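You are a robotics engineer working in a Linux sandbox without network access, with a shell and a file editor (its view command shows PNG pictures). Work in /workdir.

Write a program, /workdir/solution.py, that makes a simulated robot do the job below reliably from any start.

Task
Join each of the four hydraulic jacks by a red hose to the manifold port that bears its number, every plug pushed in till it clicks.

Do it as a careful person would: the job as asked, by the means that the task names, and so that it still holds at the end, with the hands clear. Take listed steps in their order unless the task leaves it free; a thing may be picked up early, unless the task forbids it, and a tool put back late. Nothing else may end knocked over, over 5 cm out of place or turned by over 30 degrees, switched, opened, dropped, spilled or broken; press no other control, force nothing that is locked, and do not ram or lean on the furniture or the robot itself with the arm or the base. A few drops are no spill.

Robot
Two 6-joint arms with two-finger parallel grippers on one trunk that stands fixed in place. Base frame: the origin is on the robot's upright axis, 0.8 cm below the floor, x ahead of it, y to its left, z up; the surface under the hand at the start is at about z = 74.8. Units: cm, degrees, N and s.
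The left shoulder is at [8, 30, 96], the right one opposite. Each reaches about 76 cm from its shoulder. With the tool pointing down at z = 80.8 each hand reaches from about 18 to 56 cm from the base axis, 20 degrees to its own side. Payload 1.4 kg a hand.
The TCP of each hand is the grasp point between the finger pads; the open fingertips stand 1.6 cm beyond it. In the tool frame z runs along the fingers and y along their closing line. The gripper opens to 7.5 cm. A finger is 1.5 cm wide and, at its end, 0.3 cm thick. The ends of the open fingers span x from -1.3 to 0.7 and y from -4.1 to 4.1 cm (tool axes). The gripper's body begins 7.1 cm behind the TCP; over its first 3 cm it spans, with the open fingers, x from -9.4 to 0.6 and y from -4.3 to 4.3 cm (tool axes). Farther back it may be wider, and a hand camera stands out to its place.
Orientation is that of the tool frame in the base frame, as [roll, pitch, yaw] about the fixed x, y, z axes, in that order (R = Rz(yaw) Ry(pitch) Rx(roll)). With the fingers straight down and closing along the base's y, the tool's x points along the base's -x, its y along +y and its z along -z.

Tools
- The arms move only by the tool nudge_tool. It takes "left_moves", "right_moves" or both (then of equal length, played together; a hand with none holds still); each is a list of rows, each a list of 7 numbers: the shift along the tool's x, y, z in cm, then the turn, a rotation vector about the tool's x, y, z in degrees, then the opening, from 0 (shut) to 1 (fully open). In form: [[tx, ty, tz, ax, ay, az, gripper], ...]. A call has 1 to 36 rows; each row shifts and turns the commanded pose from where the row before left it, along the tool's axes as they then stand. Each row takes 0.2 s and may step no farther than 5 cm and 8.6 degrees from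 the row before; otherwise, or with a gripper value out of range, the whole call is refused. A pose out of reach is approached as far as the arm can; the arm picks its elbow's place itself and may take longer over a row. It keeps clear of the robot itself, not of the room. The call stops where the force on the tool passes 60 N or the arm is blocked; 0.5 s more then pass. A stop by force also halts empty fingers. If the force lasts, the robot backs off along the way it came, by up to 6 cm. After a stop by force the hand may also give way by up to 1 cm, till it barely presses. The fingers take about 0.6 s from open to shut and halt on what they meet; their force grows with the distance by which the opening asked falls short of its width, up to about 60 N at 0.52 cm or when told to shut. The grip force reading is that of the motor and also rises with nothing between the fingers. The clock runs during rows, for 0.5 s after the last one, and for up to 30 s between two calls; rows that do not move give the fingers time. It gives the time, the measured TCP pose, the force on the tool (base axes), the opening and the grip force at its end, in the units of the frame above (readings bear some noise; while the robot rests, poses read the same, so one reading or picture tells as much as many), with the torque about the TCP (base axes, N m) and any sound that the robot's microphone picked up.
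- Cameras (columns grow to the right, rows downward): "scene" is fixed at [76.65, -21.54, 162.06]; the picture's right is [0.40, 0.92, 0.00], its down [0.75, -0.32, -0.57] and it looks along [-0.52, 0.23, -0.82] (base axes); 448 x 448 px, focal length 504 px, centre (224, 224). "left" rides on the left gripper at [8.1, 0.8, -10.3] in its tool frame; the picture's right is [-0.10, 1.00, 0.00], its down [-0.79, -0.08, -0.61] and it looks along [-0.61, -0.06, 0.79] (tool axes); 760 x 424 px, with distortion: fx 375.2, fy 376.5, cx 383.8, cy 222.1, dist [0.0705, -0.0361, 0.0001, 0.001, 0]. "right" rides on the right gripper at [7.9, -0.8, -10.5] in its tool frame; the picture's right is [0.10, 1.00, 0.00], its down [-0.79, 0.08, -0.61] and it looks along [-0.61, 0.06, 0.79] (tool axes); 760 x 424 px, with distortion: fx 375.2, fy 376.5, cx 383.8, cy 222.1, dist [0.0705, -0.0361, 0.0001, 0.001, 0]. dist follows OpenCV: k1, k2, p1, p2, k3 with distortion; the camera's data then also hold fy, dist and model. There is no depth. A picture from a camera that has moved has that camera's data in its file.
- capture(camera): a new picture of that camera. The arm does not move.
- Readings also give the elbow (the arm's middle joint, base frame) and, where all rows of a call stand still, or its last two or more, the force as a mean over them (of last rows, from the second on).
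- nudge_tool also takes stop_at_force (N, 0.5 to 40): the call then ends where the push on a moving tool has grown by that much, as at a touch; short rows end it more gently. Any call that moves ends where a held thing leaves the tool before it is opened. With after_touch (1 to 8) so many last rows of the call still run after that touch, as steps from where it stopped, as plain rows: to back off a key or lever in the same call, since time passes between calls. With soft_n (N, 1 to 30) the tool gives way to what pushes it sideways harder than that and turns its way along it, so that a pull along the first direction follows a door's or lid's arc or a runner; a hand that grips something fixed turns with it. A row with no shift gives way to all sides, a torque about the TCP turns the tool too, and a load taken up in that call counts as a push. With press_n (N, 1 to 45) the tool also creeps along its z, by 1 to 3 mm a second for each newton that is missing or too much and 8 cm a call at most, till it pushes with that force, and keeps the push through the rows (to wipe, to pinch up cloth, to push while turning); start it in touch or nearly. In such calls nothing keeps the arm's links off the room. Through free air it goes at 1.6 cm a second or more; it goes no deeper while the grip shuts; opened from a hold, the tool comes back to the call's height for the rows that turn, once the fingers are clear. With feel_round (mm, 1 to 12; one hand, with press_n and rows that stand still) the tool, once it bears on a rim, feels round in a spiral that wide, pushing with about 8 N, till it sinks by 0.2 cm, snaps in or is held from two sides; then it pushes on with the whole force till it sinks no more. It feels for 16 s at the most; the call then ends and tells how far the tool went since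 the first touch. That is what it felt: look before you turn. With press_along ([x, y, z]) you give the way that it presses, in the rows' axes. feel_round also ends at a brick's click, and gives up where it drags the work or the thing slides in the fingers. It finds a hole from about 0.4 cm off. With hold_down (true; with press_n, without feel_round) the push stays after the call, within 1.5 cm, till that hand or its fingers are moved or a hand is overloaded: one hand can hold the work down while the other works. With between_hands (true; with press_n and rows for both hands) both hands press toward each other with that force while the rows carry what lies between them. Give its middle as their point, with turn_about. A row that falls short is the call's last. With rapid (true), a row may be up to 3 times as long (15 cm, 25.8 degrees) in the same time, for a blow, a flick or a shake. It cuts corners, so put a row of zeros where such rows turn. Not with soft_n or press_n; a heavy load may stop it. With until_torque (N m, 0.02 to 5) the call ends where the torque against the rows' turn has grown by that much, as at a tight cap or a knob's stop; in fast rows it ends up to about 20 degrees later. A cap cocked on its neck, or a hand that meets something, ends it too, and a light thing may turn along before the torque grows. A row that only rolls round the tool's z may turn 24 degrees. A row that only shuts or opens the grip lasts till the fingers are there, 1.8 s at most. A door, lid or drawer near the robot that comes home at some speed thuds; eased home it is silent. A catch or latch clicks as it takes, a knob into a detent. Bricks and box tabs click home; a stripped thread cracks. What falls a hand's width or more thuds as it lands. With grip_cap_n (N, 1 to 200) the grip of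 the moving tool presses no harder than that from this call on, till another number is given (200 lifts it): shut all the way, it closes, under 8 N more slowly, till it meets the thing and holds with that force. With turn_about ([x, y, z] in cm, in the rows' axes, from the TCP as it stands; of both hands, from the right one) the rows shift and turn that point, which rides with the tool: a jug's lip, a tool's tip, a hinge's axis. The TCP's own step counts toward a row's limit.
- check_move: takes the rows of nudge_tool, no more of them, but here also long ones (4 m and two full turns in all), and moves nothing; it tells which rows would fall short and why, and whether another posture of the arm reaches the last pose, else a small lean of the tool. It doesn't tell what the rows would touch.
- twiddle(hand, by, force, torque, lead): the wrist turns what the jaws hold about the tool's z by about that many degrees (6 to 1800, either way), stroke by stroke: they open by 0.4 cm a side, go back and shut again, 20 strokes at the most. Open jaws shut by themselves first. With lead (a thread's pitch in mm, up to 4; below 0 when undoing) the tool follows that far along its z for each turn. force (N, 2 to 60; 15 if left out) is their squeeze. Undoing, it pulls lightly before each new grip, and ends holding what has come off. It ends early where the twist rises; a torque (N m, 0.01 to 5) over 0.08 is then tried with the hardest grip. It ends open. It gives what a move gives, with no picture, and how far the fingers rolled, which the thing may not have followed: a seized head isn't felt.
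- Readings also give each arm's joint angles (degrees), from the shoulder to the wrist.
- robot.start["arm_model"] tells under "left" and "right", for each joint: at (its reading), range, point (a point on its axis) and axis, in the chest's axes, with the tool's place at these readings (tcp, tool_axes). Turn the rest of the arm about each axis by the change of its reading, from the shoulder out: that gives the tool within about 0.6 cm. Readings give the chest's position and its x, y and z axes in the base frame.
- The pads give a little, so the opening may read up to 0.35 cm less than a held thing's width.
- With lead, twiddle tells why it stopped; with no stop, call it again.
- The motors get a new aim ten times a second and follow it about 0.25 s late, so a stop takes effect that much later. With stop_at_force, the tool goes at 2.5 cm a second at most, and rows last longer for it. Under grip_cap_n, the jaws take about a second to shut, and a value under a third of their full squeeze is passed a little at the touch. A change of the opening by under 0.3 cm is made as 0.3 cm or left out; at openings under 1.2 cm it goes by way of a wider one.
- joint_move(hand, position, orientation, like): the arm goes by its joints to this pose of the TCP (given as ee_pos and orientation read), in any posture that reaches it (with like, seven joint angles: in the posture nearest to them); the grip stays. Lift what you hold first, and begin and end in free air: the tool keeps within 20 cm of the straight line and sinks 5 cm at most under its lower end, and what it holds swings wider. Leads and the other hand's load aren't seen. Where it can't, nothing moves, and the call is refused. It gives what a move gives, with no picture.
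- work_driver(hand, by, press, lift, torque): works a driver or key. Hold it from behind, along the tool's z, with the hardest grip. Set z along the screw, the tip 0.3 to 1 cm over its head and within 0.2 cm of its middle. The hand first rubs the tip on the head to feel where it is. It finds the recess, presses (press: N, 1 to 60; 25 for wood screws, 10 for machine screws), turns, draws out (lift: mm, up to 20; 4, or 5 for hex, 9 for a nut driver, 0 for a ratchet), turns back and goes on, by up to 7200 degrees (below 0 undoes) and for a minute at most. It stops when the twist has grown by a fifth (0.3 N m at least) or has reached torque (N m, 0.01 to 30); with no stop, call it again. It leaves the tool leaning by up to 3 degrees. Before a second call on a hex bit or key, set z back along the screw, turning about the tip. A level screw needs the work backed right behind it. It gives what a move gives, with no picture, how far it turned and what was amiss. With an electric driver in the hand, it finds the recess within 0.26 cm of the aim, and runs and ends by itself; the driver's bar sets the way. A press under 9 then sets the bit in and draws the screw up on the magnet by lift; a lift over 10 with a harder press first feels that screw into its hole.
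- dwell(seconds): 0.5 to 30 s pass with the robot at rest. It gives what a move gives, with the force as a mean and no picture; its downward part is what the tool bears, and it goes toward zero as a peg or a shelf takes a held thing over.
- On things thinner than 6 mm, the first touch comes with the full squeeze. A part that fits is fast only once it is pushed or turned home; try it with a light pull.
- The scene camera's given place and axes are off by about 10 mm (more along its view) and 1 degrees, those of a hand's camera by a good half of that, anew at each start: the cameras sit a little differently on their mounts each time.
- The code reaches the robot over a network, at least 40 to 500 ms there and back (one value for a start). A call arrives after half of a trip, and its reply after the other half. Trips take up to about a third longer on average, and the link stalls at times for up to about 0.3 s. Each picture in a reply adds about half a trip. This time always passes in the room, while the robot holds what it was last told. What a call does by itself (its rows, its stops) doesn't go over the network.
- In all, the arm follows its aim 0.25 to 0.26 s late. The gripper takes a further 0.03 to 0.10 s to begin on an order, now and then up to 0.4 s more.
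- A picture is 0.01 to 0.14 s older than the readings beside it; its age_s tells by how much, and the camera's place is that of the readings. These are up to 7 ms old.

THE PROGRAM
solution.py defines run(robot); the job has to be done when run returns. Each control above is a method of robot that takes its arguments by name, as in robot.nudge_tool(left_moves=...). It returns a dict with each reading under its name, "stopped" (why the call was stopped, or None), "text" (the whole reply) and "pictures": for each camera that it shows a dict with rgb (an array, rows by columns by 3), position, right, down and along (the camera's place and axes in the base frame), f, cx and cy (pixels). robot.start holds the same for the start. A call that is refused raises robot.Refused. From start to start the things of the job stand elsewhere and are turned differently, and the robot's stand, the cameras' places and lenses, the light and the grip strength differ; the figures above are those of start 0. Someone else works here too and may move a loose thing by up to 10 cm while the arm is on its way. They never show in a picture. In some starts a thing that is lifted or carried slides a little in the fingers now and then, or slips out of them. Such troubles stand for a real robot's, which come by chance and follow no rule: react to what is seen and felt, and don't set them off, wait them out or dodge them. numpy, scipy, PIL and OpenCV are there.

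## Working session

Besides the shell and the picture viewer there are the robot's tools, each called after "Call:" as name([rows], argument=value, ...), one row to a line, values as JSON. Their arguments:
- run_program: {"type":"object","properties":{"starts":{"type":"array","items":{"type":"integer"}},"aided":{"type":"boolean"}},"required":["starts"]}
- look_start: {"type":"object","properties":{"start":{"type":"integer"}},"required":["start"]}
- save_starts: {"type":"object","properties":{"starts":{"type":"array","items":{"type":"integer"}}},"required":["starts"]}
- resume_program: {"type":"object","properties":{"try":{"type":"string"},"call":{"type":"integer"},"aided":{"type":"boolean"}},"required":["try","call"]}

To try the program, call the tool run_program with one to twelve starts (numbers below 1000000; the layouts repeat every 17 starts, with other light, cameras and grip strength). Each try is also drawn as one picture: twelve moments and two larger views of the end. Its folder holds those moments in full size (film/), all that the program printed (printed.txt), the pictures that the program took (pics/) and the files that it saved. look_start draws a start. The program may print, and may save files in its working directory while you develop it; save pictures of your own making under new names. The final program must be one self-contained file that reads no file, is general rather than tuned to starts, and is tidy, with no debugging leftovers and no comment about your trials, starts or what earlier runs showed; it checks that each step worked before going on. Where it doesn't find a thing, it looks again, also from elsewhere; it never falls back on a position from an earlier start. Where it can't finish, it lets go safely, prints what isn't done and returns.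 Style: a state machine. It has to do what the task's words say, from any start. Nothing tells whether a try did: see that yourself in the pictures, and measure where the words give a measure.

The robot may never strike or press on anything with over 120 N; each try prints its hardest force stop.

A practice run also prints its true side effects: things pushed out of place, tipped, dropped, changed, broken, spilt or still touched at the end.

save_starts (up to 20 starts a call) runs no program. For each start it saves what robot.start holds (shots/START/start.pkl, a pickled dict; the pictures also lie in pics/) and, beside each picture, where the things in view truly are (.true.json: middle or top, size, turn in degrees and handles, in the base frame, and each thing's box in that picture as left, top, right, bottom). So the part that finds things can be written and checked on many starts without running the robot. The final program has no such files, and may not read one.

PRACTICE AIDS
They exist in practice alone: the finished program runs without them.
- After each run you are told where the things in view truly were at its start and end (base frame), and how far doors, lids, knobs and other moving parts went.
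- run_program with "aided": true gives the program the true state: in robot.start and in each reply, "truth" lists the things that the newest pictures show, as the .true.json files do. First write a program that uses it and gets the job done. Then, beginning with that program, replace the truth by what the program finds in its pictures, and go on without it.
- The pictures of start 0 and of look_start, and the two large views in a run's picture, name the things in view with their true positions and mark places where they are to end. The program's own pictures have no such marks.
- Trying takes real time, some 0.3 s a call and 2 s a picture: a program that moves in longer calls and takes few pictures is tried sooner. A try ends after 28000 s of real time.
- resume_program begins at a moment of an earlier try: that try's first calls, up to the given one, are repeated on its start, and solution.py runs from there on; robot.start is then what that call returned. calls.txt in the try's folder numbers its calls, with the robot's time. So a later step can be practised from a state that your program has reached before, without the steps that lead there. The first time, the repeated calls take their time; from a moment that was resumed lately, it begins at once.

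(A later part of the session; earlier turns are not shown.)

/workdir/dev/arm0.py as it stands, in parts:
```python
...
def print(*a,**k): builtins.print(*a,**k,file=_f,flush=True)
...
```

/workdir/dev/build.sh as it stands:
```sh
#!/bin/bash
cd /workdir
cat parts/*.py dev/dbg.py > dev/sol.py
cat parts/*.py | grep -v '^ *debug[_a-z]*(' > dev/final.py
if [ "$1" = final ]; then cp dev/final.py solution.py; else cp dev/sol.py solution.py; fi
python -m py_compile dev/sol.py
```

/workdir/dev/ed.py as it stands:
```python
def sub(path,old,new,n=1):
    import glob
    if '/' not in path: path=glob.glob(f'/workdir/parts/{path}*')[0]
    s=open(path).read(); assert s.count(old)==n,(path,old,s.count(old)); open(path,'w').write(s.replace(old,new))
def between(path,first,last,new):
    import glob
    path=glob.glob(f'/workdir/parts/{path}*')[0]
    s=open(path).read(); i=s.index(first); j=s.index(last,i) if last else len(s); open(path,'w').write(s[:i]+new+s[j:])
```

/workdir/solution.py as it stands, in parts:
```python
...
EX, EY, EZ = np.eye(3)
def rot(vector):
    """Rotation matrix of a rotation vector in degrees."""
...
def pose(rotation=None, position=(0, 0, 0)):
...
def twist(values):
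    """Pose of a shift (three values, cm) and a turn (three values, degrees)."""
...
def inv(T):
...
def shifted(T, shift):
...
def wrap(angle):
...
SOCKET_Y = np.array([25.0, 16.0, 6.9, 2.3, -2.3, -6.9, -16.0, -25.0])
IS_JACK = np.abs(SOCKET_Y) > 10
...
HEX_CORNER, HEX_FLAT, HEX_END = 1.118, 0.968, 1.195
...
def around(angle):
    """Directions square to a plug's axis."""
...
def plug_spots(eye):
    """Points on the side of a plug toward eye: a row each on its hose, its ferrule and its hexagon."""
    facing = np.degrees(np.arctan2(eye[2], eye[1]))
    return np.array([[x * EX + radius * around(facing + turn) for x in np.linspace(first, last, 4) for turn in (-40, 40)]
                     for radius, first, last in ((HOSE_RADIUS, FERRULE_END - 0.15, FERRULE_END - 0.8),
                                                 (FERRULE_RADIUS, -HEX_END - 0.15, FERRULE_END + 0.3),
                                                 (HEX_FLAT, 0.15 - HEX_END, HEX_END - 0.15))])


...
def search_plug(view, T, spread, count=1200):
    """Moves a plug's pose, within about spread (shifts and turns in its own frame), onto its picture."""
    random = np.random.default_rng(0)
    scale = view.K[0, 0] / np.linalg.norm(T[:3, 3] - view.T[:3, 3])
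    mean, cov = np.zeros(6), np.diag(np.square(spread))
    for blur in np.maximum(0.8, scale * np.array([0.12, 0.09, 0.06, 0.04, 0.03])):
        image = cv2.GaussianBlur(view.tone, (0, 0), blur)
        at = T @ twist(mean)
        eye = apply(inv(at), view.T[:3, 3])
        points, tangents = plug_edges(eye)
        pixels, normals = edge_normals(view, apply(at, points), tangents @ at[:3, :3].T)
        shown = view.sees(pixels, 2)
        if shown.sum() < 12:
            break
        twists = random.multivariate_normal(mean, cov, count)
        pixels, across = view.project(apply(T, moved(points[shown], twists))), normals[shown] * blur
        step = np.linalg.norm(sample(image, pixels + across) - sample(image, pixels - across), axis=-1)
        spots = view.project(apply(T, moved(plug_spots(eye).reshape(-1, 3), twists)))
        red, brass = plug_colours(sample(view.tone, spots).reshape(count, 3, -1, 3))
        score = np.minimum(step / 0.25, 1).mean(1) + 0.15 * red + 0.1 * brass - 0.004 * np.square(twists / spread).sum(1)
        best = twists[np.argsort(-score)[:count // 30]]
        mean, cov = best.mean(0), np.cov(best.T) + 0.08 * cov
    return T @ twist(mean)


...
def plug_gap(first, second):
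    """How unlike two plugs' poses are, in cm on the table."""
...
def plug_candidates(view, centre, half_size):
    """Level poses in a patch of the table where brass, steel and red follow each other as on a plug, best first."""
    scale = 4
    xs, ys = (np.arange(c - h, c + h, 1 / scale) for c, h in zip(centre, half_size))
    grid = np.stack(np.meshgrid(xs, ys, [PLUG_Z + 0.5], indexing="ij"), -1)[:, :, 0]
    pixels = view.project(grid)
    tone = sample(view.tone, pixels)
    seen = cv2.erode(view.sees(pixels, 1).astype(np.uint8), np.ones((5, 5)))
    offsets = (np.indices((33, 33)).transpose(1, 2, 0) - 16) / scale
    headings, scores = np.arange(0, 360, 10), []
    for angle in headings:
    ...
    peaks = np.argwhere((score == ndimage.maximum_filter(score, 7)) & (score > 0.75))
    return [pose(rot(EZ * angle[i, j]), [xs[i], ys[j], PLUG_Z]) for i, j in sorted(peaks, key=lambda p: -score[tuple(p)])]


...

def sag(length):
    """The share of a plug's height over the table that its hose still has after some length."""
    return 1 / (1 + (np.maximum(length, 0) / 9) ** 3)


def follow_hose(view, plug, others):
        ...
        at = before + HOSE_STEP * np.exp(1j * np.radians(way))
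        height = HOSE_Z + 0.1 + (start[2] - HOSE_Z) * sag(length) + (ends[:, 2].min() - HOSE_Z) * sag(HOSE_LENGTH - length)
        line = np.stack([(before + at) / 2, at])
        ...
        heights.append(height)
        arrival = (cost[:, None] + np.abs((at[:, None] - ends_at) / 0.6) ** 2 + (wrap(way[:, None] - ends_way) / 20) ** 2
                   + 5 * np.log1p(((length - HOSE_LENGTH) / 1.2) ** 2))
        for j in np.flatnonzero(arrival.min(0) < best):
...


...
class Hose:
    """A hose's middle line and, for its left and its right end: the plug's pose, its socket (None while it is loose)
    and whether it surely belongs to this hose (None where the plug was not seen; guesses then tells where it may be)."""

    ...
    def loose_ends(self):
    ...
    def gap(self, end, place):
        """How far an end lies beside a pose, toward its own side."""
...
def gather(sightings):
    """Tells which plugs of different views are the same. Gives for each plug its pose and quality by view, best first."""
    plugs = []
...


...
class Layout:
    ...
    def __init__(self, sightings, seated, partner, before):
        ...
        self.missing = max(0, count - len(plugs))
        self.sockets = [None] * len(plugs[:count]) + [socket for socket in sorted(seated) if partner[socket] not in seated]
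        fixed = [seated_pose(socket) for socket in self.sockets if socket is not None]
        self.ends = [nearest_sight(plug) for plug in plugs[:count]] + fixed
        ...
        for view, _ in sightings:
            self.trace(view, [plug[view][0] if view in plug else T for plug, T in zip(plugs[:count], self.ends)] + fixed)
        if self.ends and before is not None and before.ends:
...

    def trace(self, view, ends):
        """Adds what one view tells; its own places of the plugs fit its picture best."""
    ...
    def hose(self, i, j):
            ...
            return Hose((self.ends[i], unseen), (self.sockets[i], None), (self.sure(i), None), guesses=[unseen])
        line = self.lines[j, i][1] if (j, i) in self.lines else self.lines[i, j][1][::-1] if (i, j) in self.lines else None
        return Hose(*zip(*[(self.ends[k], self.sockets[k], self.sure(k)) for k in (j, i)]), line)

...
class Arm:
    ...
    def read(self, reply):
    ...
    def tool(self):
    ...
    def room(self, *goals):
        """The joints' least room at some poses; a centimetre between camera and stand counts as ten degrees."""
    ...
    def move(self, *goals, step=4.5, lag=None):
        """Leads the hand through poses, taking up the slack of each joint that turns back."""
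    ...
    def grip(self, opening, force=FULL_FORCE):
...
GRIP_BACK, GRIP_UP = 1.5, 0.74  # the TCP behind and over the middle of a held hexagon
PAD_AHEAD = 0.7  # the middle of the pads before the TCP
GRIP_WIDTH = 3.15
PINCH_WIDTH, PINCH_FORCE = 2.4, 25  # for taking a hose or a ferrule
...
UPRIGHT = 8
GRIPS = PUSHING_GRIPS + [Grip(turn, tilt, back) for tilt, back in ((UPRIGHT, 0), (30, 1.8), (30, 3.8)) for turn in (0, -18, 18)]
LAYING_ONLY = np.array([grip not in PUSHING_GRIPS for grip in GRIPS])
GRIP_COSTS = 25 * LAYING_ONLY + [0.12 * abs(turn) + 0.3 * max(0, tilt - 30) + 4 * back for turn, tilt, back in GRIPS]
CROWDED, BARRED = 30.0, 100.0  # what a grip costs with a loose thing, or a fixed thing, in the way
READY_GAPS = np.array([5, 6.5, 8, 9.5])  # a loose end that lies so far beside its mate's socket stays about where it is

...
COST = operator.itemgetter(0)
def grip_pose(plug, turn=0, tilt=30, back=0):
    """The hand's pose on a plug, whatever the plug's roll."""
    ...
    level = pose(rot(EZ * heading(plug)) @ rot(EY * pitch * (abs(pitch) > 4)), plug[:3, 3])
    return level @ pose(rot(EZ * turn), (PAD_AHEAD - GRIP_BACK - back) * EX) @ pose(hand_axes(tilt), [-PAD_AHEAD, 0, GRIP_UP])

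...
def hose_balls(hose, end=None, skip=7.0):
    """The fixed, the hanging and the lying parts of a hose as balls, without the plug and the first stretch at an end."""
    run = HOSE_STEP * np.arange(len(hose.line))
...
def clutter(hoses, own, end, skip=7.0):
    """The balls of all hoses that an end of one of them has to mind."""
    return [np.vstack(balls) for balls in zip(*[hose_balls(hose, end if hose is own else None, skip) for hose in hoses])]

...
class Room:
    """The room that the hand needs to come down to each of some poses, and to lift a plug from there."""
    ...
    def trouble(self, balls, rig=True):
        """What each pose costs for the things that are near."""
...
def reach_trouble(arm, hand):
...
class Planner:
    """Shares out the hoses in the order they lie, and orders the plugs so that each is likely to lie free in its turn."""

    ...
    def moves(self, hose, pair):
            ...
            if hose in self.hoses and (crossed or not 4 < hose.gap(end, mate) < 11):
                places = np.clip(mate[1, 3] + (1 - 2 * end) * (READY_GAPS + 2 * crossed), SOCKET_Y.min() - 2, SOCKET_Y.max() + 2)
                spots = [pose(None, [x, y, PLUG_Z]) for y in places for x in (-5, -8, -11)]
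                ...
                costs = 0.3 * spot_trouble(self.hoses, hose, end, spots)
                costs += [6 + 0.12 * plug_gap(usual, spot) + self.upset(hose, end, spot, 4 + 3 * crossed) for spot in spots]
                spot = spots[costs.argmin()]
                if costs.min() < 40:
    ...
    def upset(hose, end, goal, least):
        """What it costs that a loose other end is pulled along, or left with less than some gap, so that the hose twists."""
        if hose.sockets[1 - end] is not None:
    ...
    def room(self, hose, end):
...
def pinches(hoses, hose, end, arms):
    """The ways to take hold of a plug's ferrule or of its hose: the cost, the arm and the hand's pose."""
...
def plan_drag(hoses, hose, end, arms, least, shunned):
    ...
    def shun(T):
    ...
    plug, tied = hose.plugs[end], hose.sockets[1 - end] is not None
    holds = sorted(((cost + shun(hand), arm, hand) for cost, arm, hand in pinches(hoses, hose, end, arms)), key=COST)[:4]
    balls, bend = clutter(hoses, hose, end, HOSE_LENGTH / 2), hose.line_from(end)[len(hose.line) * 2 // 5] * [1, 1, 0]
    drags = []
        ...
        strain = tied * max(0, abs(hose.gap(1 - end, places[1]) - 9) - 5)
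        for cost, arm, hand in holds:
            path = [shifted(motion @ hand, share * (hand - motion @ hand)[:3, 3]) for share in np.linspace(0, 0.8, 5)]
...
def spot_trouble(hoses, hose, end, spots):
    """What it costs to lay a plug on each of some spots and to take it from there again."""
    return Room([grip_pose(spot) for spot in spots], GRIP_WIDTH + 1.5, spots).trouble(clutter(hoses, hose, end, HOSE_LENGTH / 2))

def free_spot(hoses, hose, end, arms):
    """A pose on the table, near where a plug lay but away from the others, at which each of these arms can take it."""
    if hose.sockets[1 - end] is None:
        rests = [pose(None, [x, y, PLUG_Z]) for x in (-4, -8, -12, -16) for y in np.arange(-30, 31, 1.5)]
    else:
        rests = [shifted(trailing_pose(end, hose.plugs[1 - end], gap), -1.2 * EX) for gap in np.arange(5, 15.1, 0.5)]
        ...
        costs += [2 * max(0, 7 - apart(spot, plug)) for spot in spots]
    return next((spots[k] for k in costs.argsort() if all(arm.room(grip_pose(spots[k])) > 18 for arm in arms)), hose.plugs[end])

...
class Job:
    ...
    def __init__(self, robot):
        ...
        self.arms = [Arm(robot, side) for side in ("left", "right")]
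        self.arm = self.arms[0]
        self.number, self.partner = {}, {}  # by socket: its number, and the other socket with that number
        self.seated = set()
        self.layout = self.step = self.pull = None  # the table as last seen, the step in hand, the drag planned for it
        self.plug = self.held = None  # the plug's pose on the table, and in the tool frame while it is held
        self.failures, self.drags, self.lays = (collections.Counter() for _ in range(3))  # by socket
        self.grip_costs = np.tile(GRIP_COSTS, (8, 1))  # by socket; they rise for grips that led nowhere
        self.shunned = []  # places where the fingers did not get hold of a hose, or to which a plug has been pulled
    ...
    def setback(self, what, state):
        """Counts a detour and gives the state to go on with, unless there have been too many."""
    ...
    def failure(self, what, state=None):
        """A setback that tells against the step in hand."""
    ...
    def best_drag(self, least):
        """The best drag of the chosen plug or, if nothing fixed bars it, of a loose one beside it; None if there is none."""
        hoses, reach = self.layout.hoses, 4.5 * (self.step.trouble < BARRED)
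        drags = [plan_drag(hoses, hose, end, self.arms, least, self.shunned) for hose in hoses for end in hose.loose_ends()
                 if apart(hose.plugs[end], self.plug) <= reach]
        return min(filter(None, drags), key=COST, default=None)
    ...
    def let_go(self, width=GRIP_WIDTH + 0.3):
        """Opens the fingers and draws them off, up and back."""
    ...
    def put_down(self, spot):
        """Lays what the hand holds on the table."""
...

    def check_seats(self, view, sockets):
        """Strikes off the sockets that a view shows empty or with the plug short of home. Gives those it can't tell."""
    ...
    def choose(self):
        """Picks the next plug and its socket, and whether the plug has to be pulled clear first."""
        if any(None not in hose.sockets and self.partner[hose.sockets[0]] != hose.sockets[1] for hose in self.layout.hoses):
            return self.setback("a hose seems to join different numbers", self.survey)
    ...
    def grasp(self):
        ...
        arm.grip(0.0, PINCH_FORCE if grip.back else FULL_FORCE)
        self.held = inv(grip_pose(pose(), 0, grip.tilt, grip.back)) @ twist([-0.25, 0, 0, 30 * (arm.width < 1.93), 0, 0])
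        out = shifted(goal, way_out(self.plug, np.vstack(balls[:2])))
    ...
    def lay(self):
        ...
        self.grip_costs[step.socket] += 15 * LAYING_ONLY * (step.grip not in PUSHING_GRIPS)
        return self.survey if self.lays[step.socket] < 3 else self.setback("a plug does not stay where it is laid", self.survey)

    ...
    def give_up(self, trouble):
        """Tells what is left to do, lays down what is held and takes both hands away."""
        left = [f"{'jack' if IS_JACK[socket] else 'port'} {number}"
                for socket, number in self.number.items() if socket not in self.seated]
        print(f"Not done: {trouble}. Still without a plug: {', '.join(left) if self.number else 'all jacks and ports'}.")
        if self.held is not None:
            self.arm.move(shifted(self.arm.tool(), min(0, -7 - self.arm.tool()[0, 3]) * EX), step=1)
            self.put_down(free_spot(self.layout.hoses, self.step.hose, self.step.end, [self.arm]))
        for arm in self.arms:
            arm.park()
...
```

```bash
cd /workdir/dev && cat > /tmp/e9.py <<'EOF'
from ed import *
sub('d_plug','around(facing + turn) for x in np.linspace(first, last, 4) for turn in (-40, 40)]','around(facing + turn)\n                      for x in np.linspace(first, last, 4) for turn in (-40, 40)]')
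sub('d_plug',' + 0.1 * brass - 0.004 *',' + 0.1 * brass\n        score -= 0.004 *')
sub('e_survey','PLUG_Z]) for i, j in sorted(peaks','PLUG_Z])\n            for i, j in sorted(peaks')
sub('f_hose','sag(length) + (ends[:, 2].min()','sag(length)\n        height += (ends[:, 2].min()')
sub('f_hose',''' ** 2 + (wrap(way[:, None] - ends_way) / 20) ** 2
                   + 5''',''' ** 2
                   + (wrap(way[:, None] - ends_way) / 20) ** 2 + 5''')
sub('f_hose','(None where the plug was not seen; guesses then tells where it may be)','(None if it was not seen; guesses then tells where it may be)')
sub('f_hose','Gives for each plug its pose and quality by view, best first.','Gives, best plug first, its pose and quality by view.')
sub('f_hose','len(plugs[:count]) + [socket for','len(plugs[:count])\n        self.sockets += [socket for')
sub('f_hose','''            self.trace(view, [plug[view][0] if view in plug else T for plug, T in zip(plugs[:count], self.ends)] + fixed)''','''            loose = [plug[view][0] if view in plug else T for plug, T in zip(plugs[:count], self.ends)]
            self.trace(view, loose + fixed)''')
sub('f_hose','''        line = self.lines[j, i][1] if (j, i) in self.lines else self.lines[i, j][1][::-1] if (i, j) in self.lines else None''','''        forth, back = self.lines.get((j, i)), self.lines.get((i, j))
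        line = forth[1] if forth else back[1][::-1] if back else None''')
sub('g_space','(30, 3.8)) for turn in','(30, 3.8))\n                         for turn in')
sub('g_space','''    return level @ pose(rot(EZ * turn), (PAD_AHEAD - GRIP_BACK - back) * EX) @ pose(''','''    pads = level @ pose(rot(EZ * turn), (PAD_AHEAD - GRIP_BACK - back) * EX)
    return pads @ pose(''')
sub('g_space','The fixed, the hanging and the lying parts of a hose as balls,','The fixed, hanging and lying parts of a hose as balls,')
sub('g_space','''    return [np.vstack(balls) for balls in zip(*[hose_balls(hose, end if hose is own else None, skip) for hose in hoses])]''','''    by_hose = [hose_balls(hose, end if hose is own else None, skip) for hose in hoses]
    return [np.vstack(balls) for balls in zip(*by_hose)]''')
sub('g_space','Shares out the hoses in the order they lie, and orders','Shares out the hoses as they lie, and orders')
sub('g_space','''                places = np.clip(mate[1, 3] + (1 - 2 * end) * (READY_GAPS + 2 * crossed), SOCKET_Y.min() - 2, SOCKET_Y.max() + 2)''','''                places = np.clip(mate[1, 3] + (1 - 2 * end) * (READY_GAPS + 2 * crossed), -WORK_WIDTH, WORK_WIDTH)''')
sub('g_space','np.arange(-30, 31, 1.5)]','np.linspace(-WORK_WIDTH, WORK_WIDTH, 37)]')
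sub('g_space','for x in (-4, -8, -12, -16) for y in np.linspace','for x in (-4, -8, -12, -16)\n                 for y in np.linspace')
sub('g_space','READY_GAPS = np','WORK_WIDTH = 27.0  # plugs are laid no farther from the rig\'s middle\nREADY_GAPS = np')
sub('g_space','''                costs += [6 + 0.12 * plug_gap(usual, spot) + self.upset(hose, end, spot, 4 + 3 * crossed) for spot in spots]''','''                costs += [6 + 0.12 * plug_gap(usual, spot) + self.upset(hose, end, spot, 4 + 3 * crossed)
                          for spot in spots]''')
sub('g_space','is pulled along, or left with less than some gap, so that the hose twists.','is pulled along, or twists the hose with less than some gap.')
sub('g_space','''    holds = sorted(((cost + shun(hand), arm, hand) for cost, arm, hand in pinches(hoses, hose, end, arms)), key=COST)[:4]
''','''    holds = [(cost + shun(hand), arm, hand) for cost, arm, hand in pinches(hoses, hose, end, arms)]
''')
sub('g_space','for cost, arm, hand in holds:','for cost, arm, hand in sorted(holds, key=COST)[:4]:')
sub('g_space','''    return Room([grip_pose(spot) for spot in spots], GRIP_WIDTH + 1.5, spots).trouble(''','''    room = Room([grip_pose(spot) for spot in spots], GRIP_WIDTH + 1.5, spots)
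    return room.trouble(''')
sub('g_space','''    return next((spots[k] for k in costs.argsort() if all(arm.room(grip_pose(spots[k])) > 18 for arm in arms)), hose.plugs[end])''','''    in_reach = (spots[k] for k in costs.argsort() if all(arm.room(grip_pose(spots[k])) > 18 for arm in arms))
    return next(in_reach, hose.plugs[end])''')
sub('h_job','of a loose one beside it; None if there is none.','of a loose one beside it; or None.')
sub('h_job',''' self.shunned) for hose in hoses for end in hose.loose_ends()
                 if apart''',''' self.shunned)
                 for hose in hoses for end in hose.loose_ends() if apart''')
sub('h_job','''        if any(None not in hose.sockets and self.partner[hose.sockets[0]] != hose.sockets[1] for hose in self.layout.hoses):''','''        joined = [hose.sockets for hose in self.layout.hoses if not hose.loose_ends()]
        if any(self.partner[first] != second for first, second in joined):''')
sub('h_job','''        self.held = inv(grip_pose(pose(), 0, grip.tilt, grip.back)) @ twist([-0.25, 0, 0, 30 * (arm.width < 1.93), 0, 0])''','''        roll = 30 * (arm.width < 2 * HEX_FLAT)
        self.held = inv(grip_pose(pose(), 0, grip.tilt, grip.back)) @ twist([-0.25, 0, 0, roll, 0, 0])''')
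sub('h_job','''        return self.survey if self.lays[step.socket] < 3 else self.setback("a plug does not stay where it is laid", self.survey)''','''        if self.lays[step.socket] > 2:
            return self.setback("a plug does not stay where it is laid", self.survey)
        return self.survey''')
sub('h_job','''        left = [f"{'jack' if IS_JACK[socket] else 'port'} {number}"
                for socket, number in self.number.items() if socket not in self.seated]
        print(f"Not done: {trouble}. Still without a plug: {', '.join(left) if self.number else 'all jacks and ports'}.")
        if self.held is not None:
            self.arm.move(shifted(self.arm.tool(), min(0, -7 - self.arm.tool()[0, 3]) * EX), step=1)
            self.put_down(free_spot(self.layout.hoses, self.step.hose, self.step.end, [self.arm]))
''','''        left = ", ".join(f"{'jack' if IS_JACK[socket] else 'port'} {number}"
                         for socket, number in self.number.items() if socket not in self.seated)
        print(f"Not done: {trouble}. Still without a plug: {left or 'none' if self.number else 'all jacks and ports'}.")
        if self.held is not None:
            self.put_back()
        elif self.arm.opening == 0 and self.arm.width > 0.25:
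            self.let_go(PINCH_WIDTH)
''')
sub('h_job','''        arm = self.arm
        if arm.width < 0.25:
            self.let_go()
            return self.failure("the plug slipped out of the fingers")
        arm.move(shifted(arm.tool(), min(0, -7 - arm.tool()[0, 3]) * EX), step=1)
        self.put_down(free_spot(self.layout.hoses, self.step.hose, self.step.end, [arm]))
''','''        if self.arm.width < 0.25:
            self.let_go()
            return self.failure("the plug slipped out of the fingers")
        self.put_back()
''')
sub('h_job','''    def check_seats(self, view, sockets):''','''    def put_back(self):
        """Draws what the hand holds away from the rig and lays it on a free spot."""
        arm = self.arm
        arm.move(shifted(arm.tool(), min(0, -7 - arm.tool()[0, 3]) * EX), step=1)
        self.put_down(free_spot(self.layout.hoses, self.step.hose, self.step.end, [arm]))

    def check_seats(self, view, sockets):''')
EOF
PYTHONPATH=/workdir/dev python /tmp/e9.py; cd ..; bash dev/build.sh final; awk 'length>120' solution.py; python -m py_compile solution.py && python dev/t_fuzz.py 3 40 && python dev/t_seq.py 028_start67:0 && grep -n "debug\|open(\|pickle" solution.py; wc -l solution.py; rm -rf __pycache__
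```

```text
        return np.array([[reach_trouble(arm, grip_pose(hose.plugs[end], *grip)) for grip in GRIPS] for arm in self.arms])
11 ok
start67:0 6s  35 7r:0 5r:1 4r:2 6r:3 P(-8,12)1l:8 0l:1 2l:3 3l:22 1l:2
1899 solution.py
```

```bash
cd /workdir && wc -l solution.py && python -c "import ast;ast.parse(open('solution.py').read());print('ok')" && awk 'length>120{print FILENAME": "FNR": "length}' solution.py && sed -n 1,80p solution.py
```

```text
1899 solution.py
ok
solution.py: 1344: 121
"""Joins each of four hydraulic jacks by a red hose to the manifold port with its number.

The states of the job (class Job, at the end):

    locate -> survey -> choose -> grasp -> carry -> align -> push -> release -> survey ... -> inspect -> finish

drag and lay make room for a plug, withdraw follows a missed socket and recover a poor grip or a slip.
Lengths are in cm, angles in degrees and forces in N; a pose is a 4 x 4 matrix.
"""
import collections
import copy
import functools
import itertools
import operator
import re

import cv2
import numpy as np
from scipy import ndimage
from scipy.optimize import linear_sum_assignment
from scipy.spatial.distance import cdist
from scipy.spatial.transform import Rotation

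# ---------------------------------------------------------------- geometry

EX, EY, EZ = np.eye(3)


def rot(vector):
    """Rotation matrix of a rotation vector in degrees."""
    return cv2.Rodrigues(np.radians(np.asarray(vector, float)))[0]


def rotvec(matrix):
    return Rotation.from_matrix(matrix).as_rotvec(degrees=True)


def pose(rotation=None, position=(0, 0, 0)):
    T = np.eye(4)
    if rotation is not None:
        T[:3, :3] = rotation
    T[:3, 3] = position
    return T


def twist(values):
    """Pose of a shift (three values, cm) and a turn (three values, degrees)."""
    return pose(rot(values[3:6]), values[:3])


def inv(T):
    return pose(T[:3, :3].T, -T[:3, :3].T @ T[:3, 3])


def apply(T, points):
    return np.asarray(points, float) @ T[:3, :3].T + T[:3, 3]


def shifted(T, shift):
    return pose(T[:3, :3], T[:3, 3] + shift)


def unit(v):
    v = np.asarray(v, float)
    return v / np.maximum(np.linalg.norm(v, axis=-1, keepdims=True), 1e-12)


def wrap(angle):
    return (angle + 180) % 360 - 180


def hand_axes(tilt, yaw=0.0):
    """Fingers down, tipped forward by tilt, heading along yaw."""
    return rot(EZ * yaw) @ rot(-EY * tilt) @ np.diag([-1.0, 1.0, -1.0])


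def robust_fit(residuals, x0, prior_mean, prior_info, scale, rounds=6):
    """Gauss-Newton fit with Cauchy weights and a Gaussian prior; gives the estimate and its information."""
    x = np.array(x0, float)
    for _ in range(rounds):
```

```bash
cd /workdir && sed -n 1336,1352p solution.py && cat dev/build.sh && grep -n "$(sed -n 1344p solution.py | sed 's/^ *//' | cut -c1-40 | sed 's/[][\.*^$]/\\&/g')" parts/*.py
```

```text
    def nearness(self, hose, end, other):
        """What each grip costs for another hose, by each place where a plug may lie."""
        balls = hose_balls(other, end if other is hose else None)
        return self.room(hose, end).trouble(balls, other is hose).reshape(-1, len(GRIPS))

    def fetch(self, hose, end):
        """By arm, the cost of reaching each grip on a plug."""
        return np.array([[reach_trouble(arm, grip_pose(hose.plugs[end], *grip)) for grip in GRIPS] for arm in self.arms])

    def bring(self, goal):
        """By arm, the cost of bringing a plug to a pose; an arm that does not reach it has to hand the plug over."""
        rooms = np.array([[arm.room(grip_pose(goal))] for arm in self.arms])
        return np.where(rooms < 20, 25, 0.1 * np.maximum(0, 60 - rooms))


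def pinches(hoses, hose, end, arms):
#!/bin/bash
cd /workdir
cat parts/*.py dev/dbg.py > dev/sol.py
cat parts/*.py | grep -v '^ *debug[_a-z]*(' > dev/final.py
if [ "$1" = final ]; then cp dev/final.py solution.py; else cp dev/sol.py solution.py; fi
python -m py_compile dev/sol.py
parts/g_space.py:220:        return np.array([[reach_trouble(arm, grip_pose(hose.plugs[end], *grip)) for grip in GRIPS] for arm in self.arms])
```

```bash
cd /workdir && cat > /tmp/e1.py <<'EOF'
from ed import *
sub('g_space', """        return np.array([[reach_trouble(arm, grip_pose(hose.plugs[end], *grip)) for grip in GRIPS] for arm in self.arms])
""", """        hands = [grip_pose(hose.plugs[end], *grip) for grip in GRIPS]
        return np.array([[reach_trouble(arm, hand) for hand in hands] for arm in self.arms])
""")
EOF
PYTHONPATH=/workdir/dev python /tmp/e1.py; grep -n "def reach_trouble" -A14 parts/*.py; bash dev/build.sh final; awk 'length>120' solution.py | wc -l; md5sum solution.py
```

```text
parts/g_space.py:125:def reach_trouble(arm, hand):
parts/g_space.py-126-    room = arm.room(hand, shifted(hand, 7 * EZ))
parts/g_space.py-127-    return BARRED if room < 3 else 0.2 * max(0, 25 - room) + 0.3 * max(0, -arm.sign * hand[1, 3] - 3)
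parts/g_space.py-128-
parts/g_space.py-129-
parts/g_space.py-130-def can_push(arm, socket):
parts/g_space.py-131-    return arm.room(grip_pose(seated_pose(socket))) >= 20
parts/g_space.py-132-
parts/g_space.py-133-
parts/g_space.py-134-class Planner:
parts/g_space.py-135-    """Shares out the hoses as they lie, and orders the plugs so that each is likely to lie free in its turn."""
parts/g_space.py-136-
parts/g_space.py-137-    def __init__(self, hoses, partner, arms, grip_costs):
parts/g_space.py-138-        self.arms, self.grip_costs = arms, grip_costs
parts/g_space.py-139-        self.hoses = tuple(sorted(hoses, key=lambda hose: -sum(hose.plugs)[1, 3]))
0
28e4ee21d080908b8bf89ca6a4d021a8  solution.py
```

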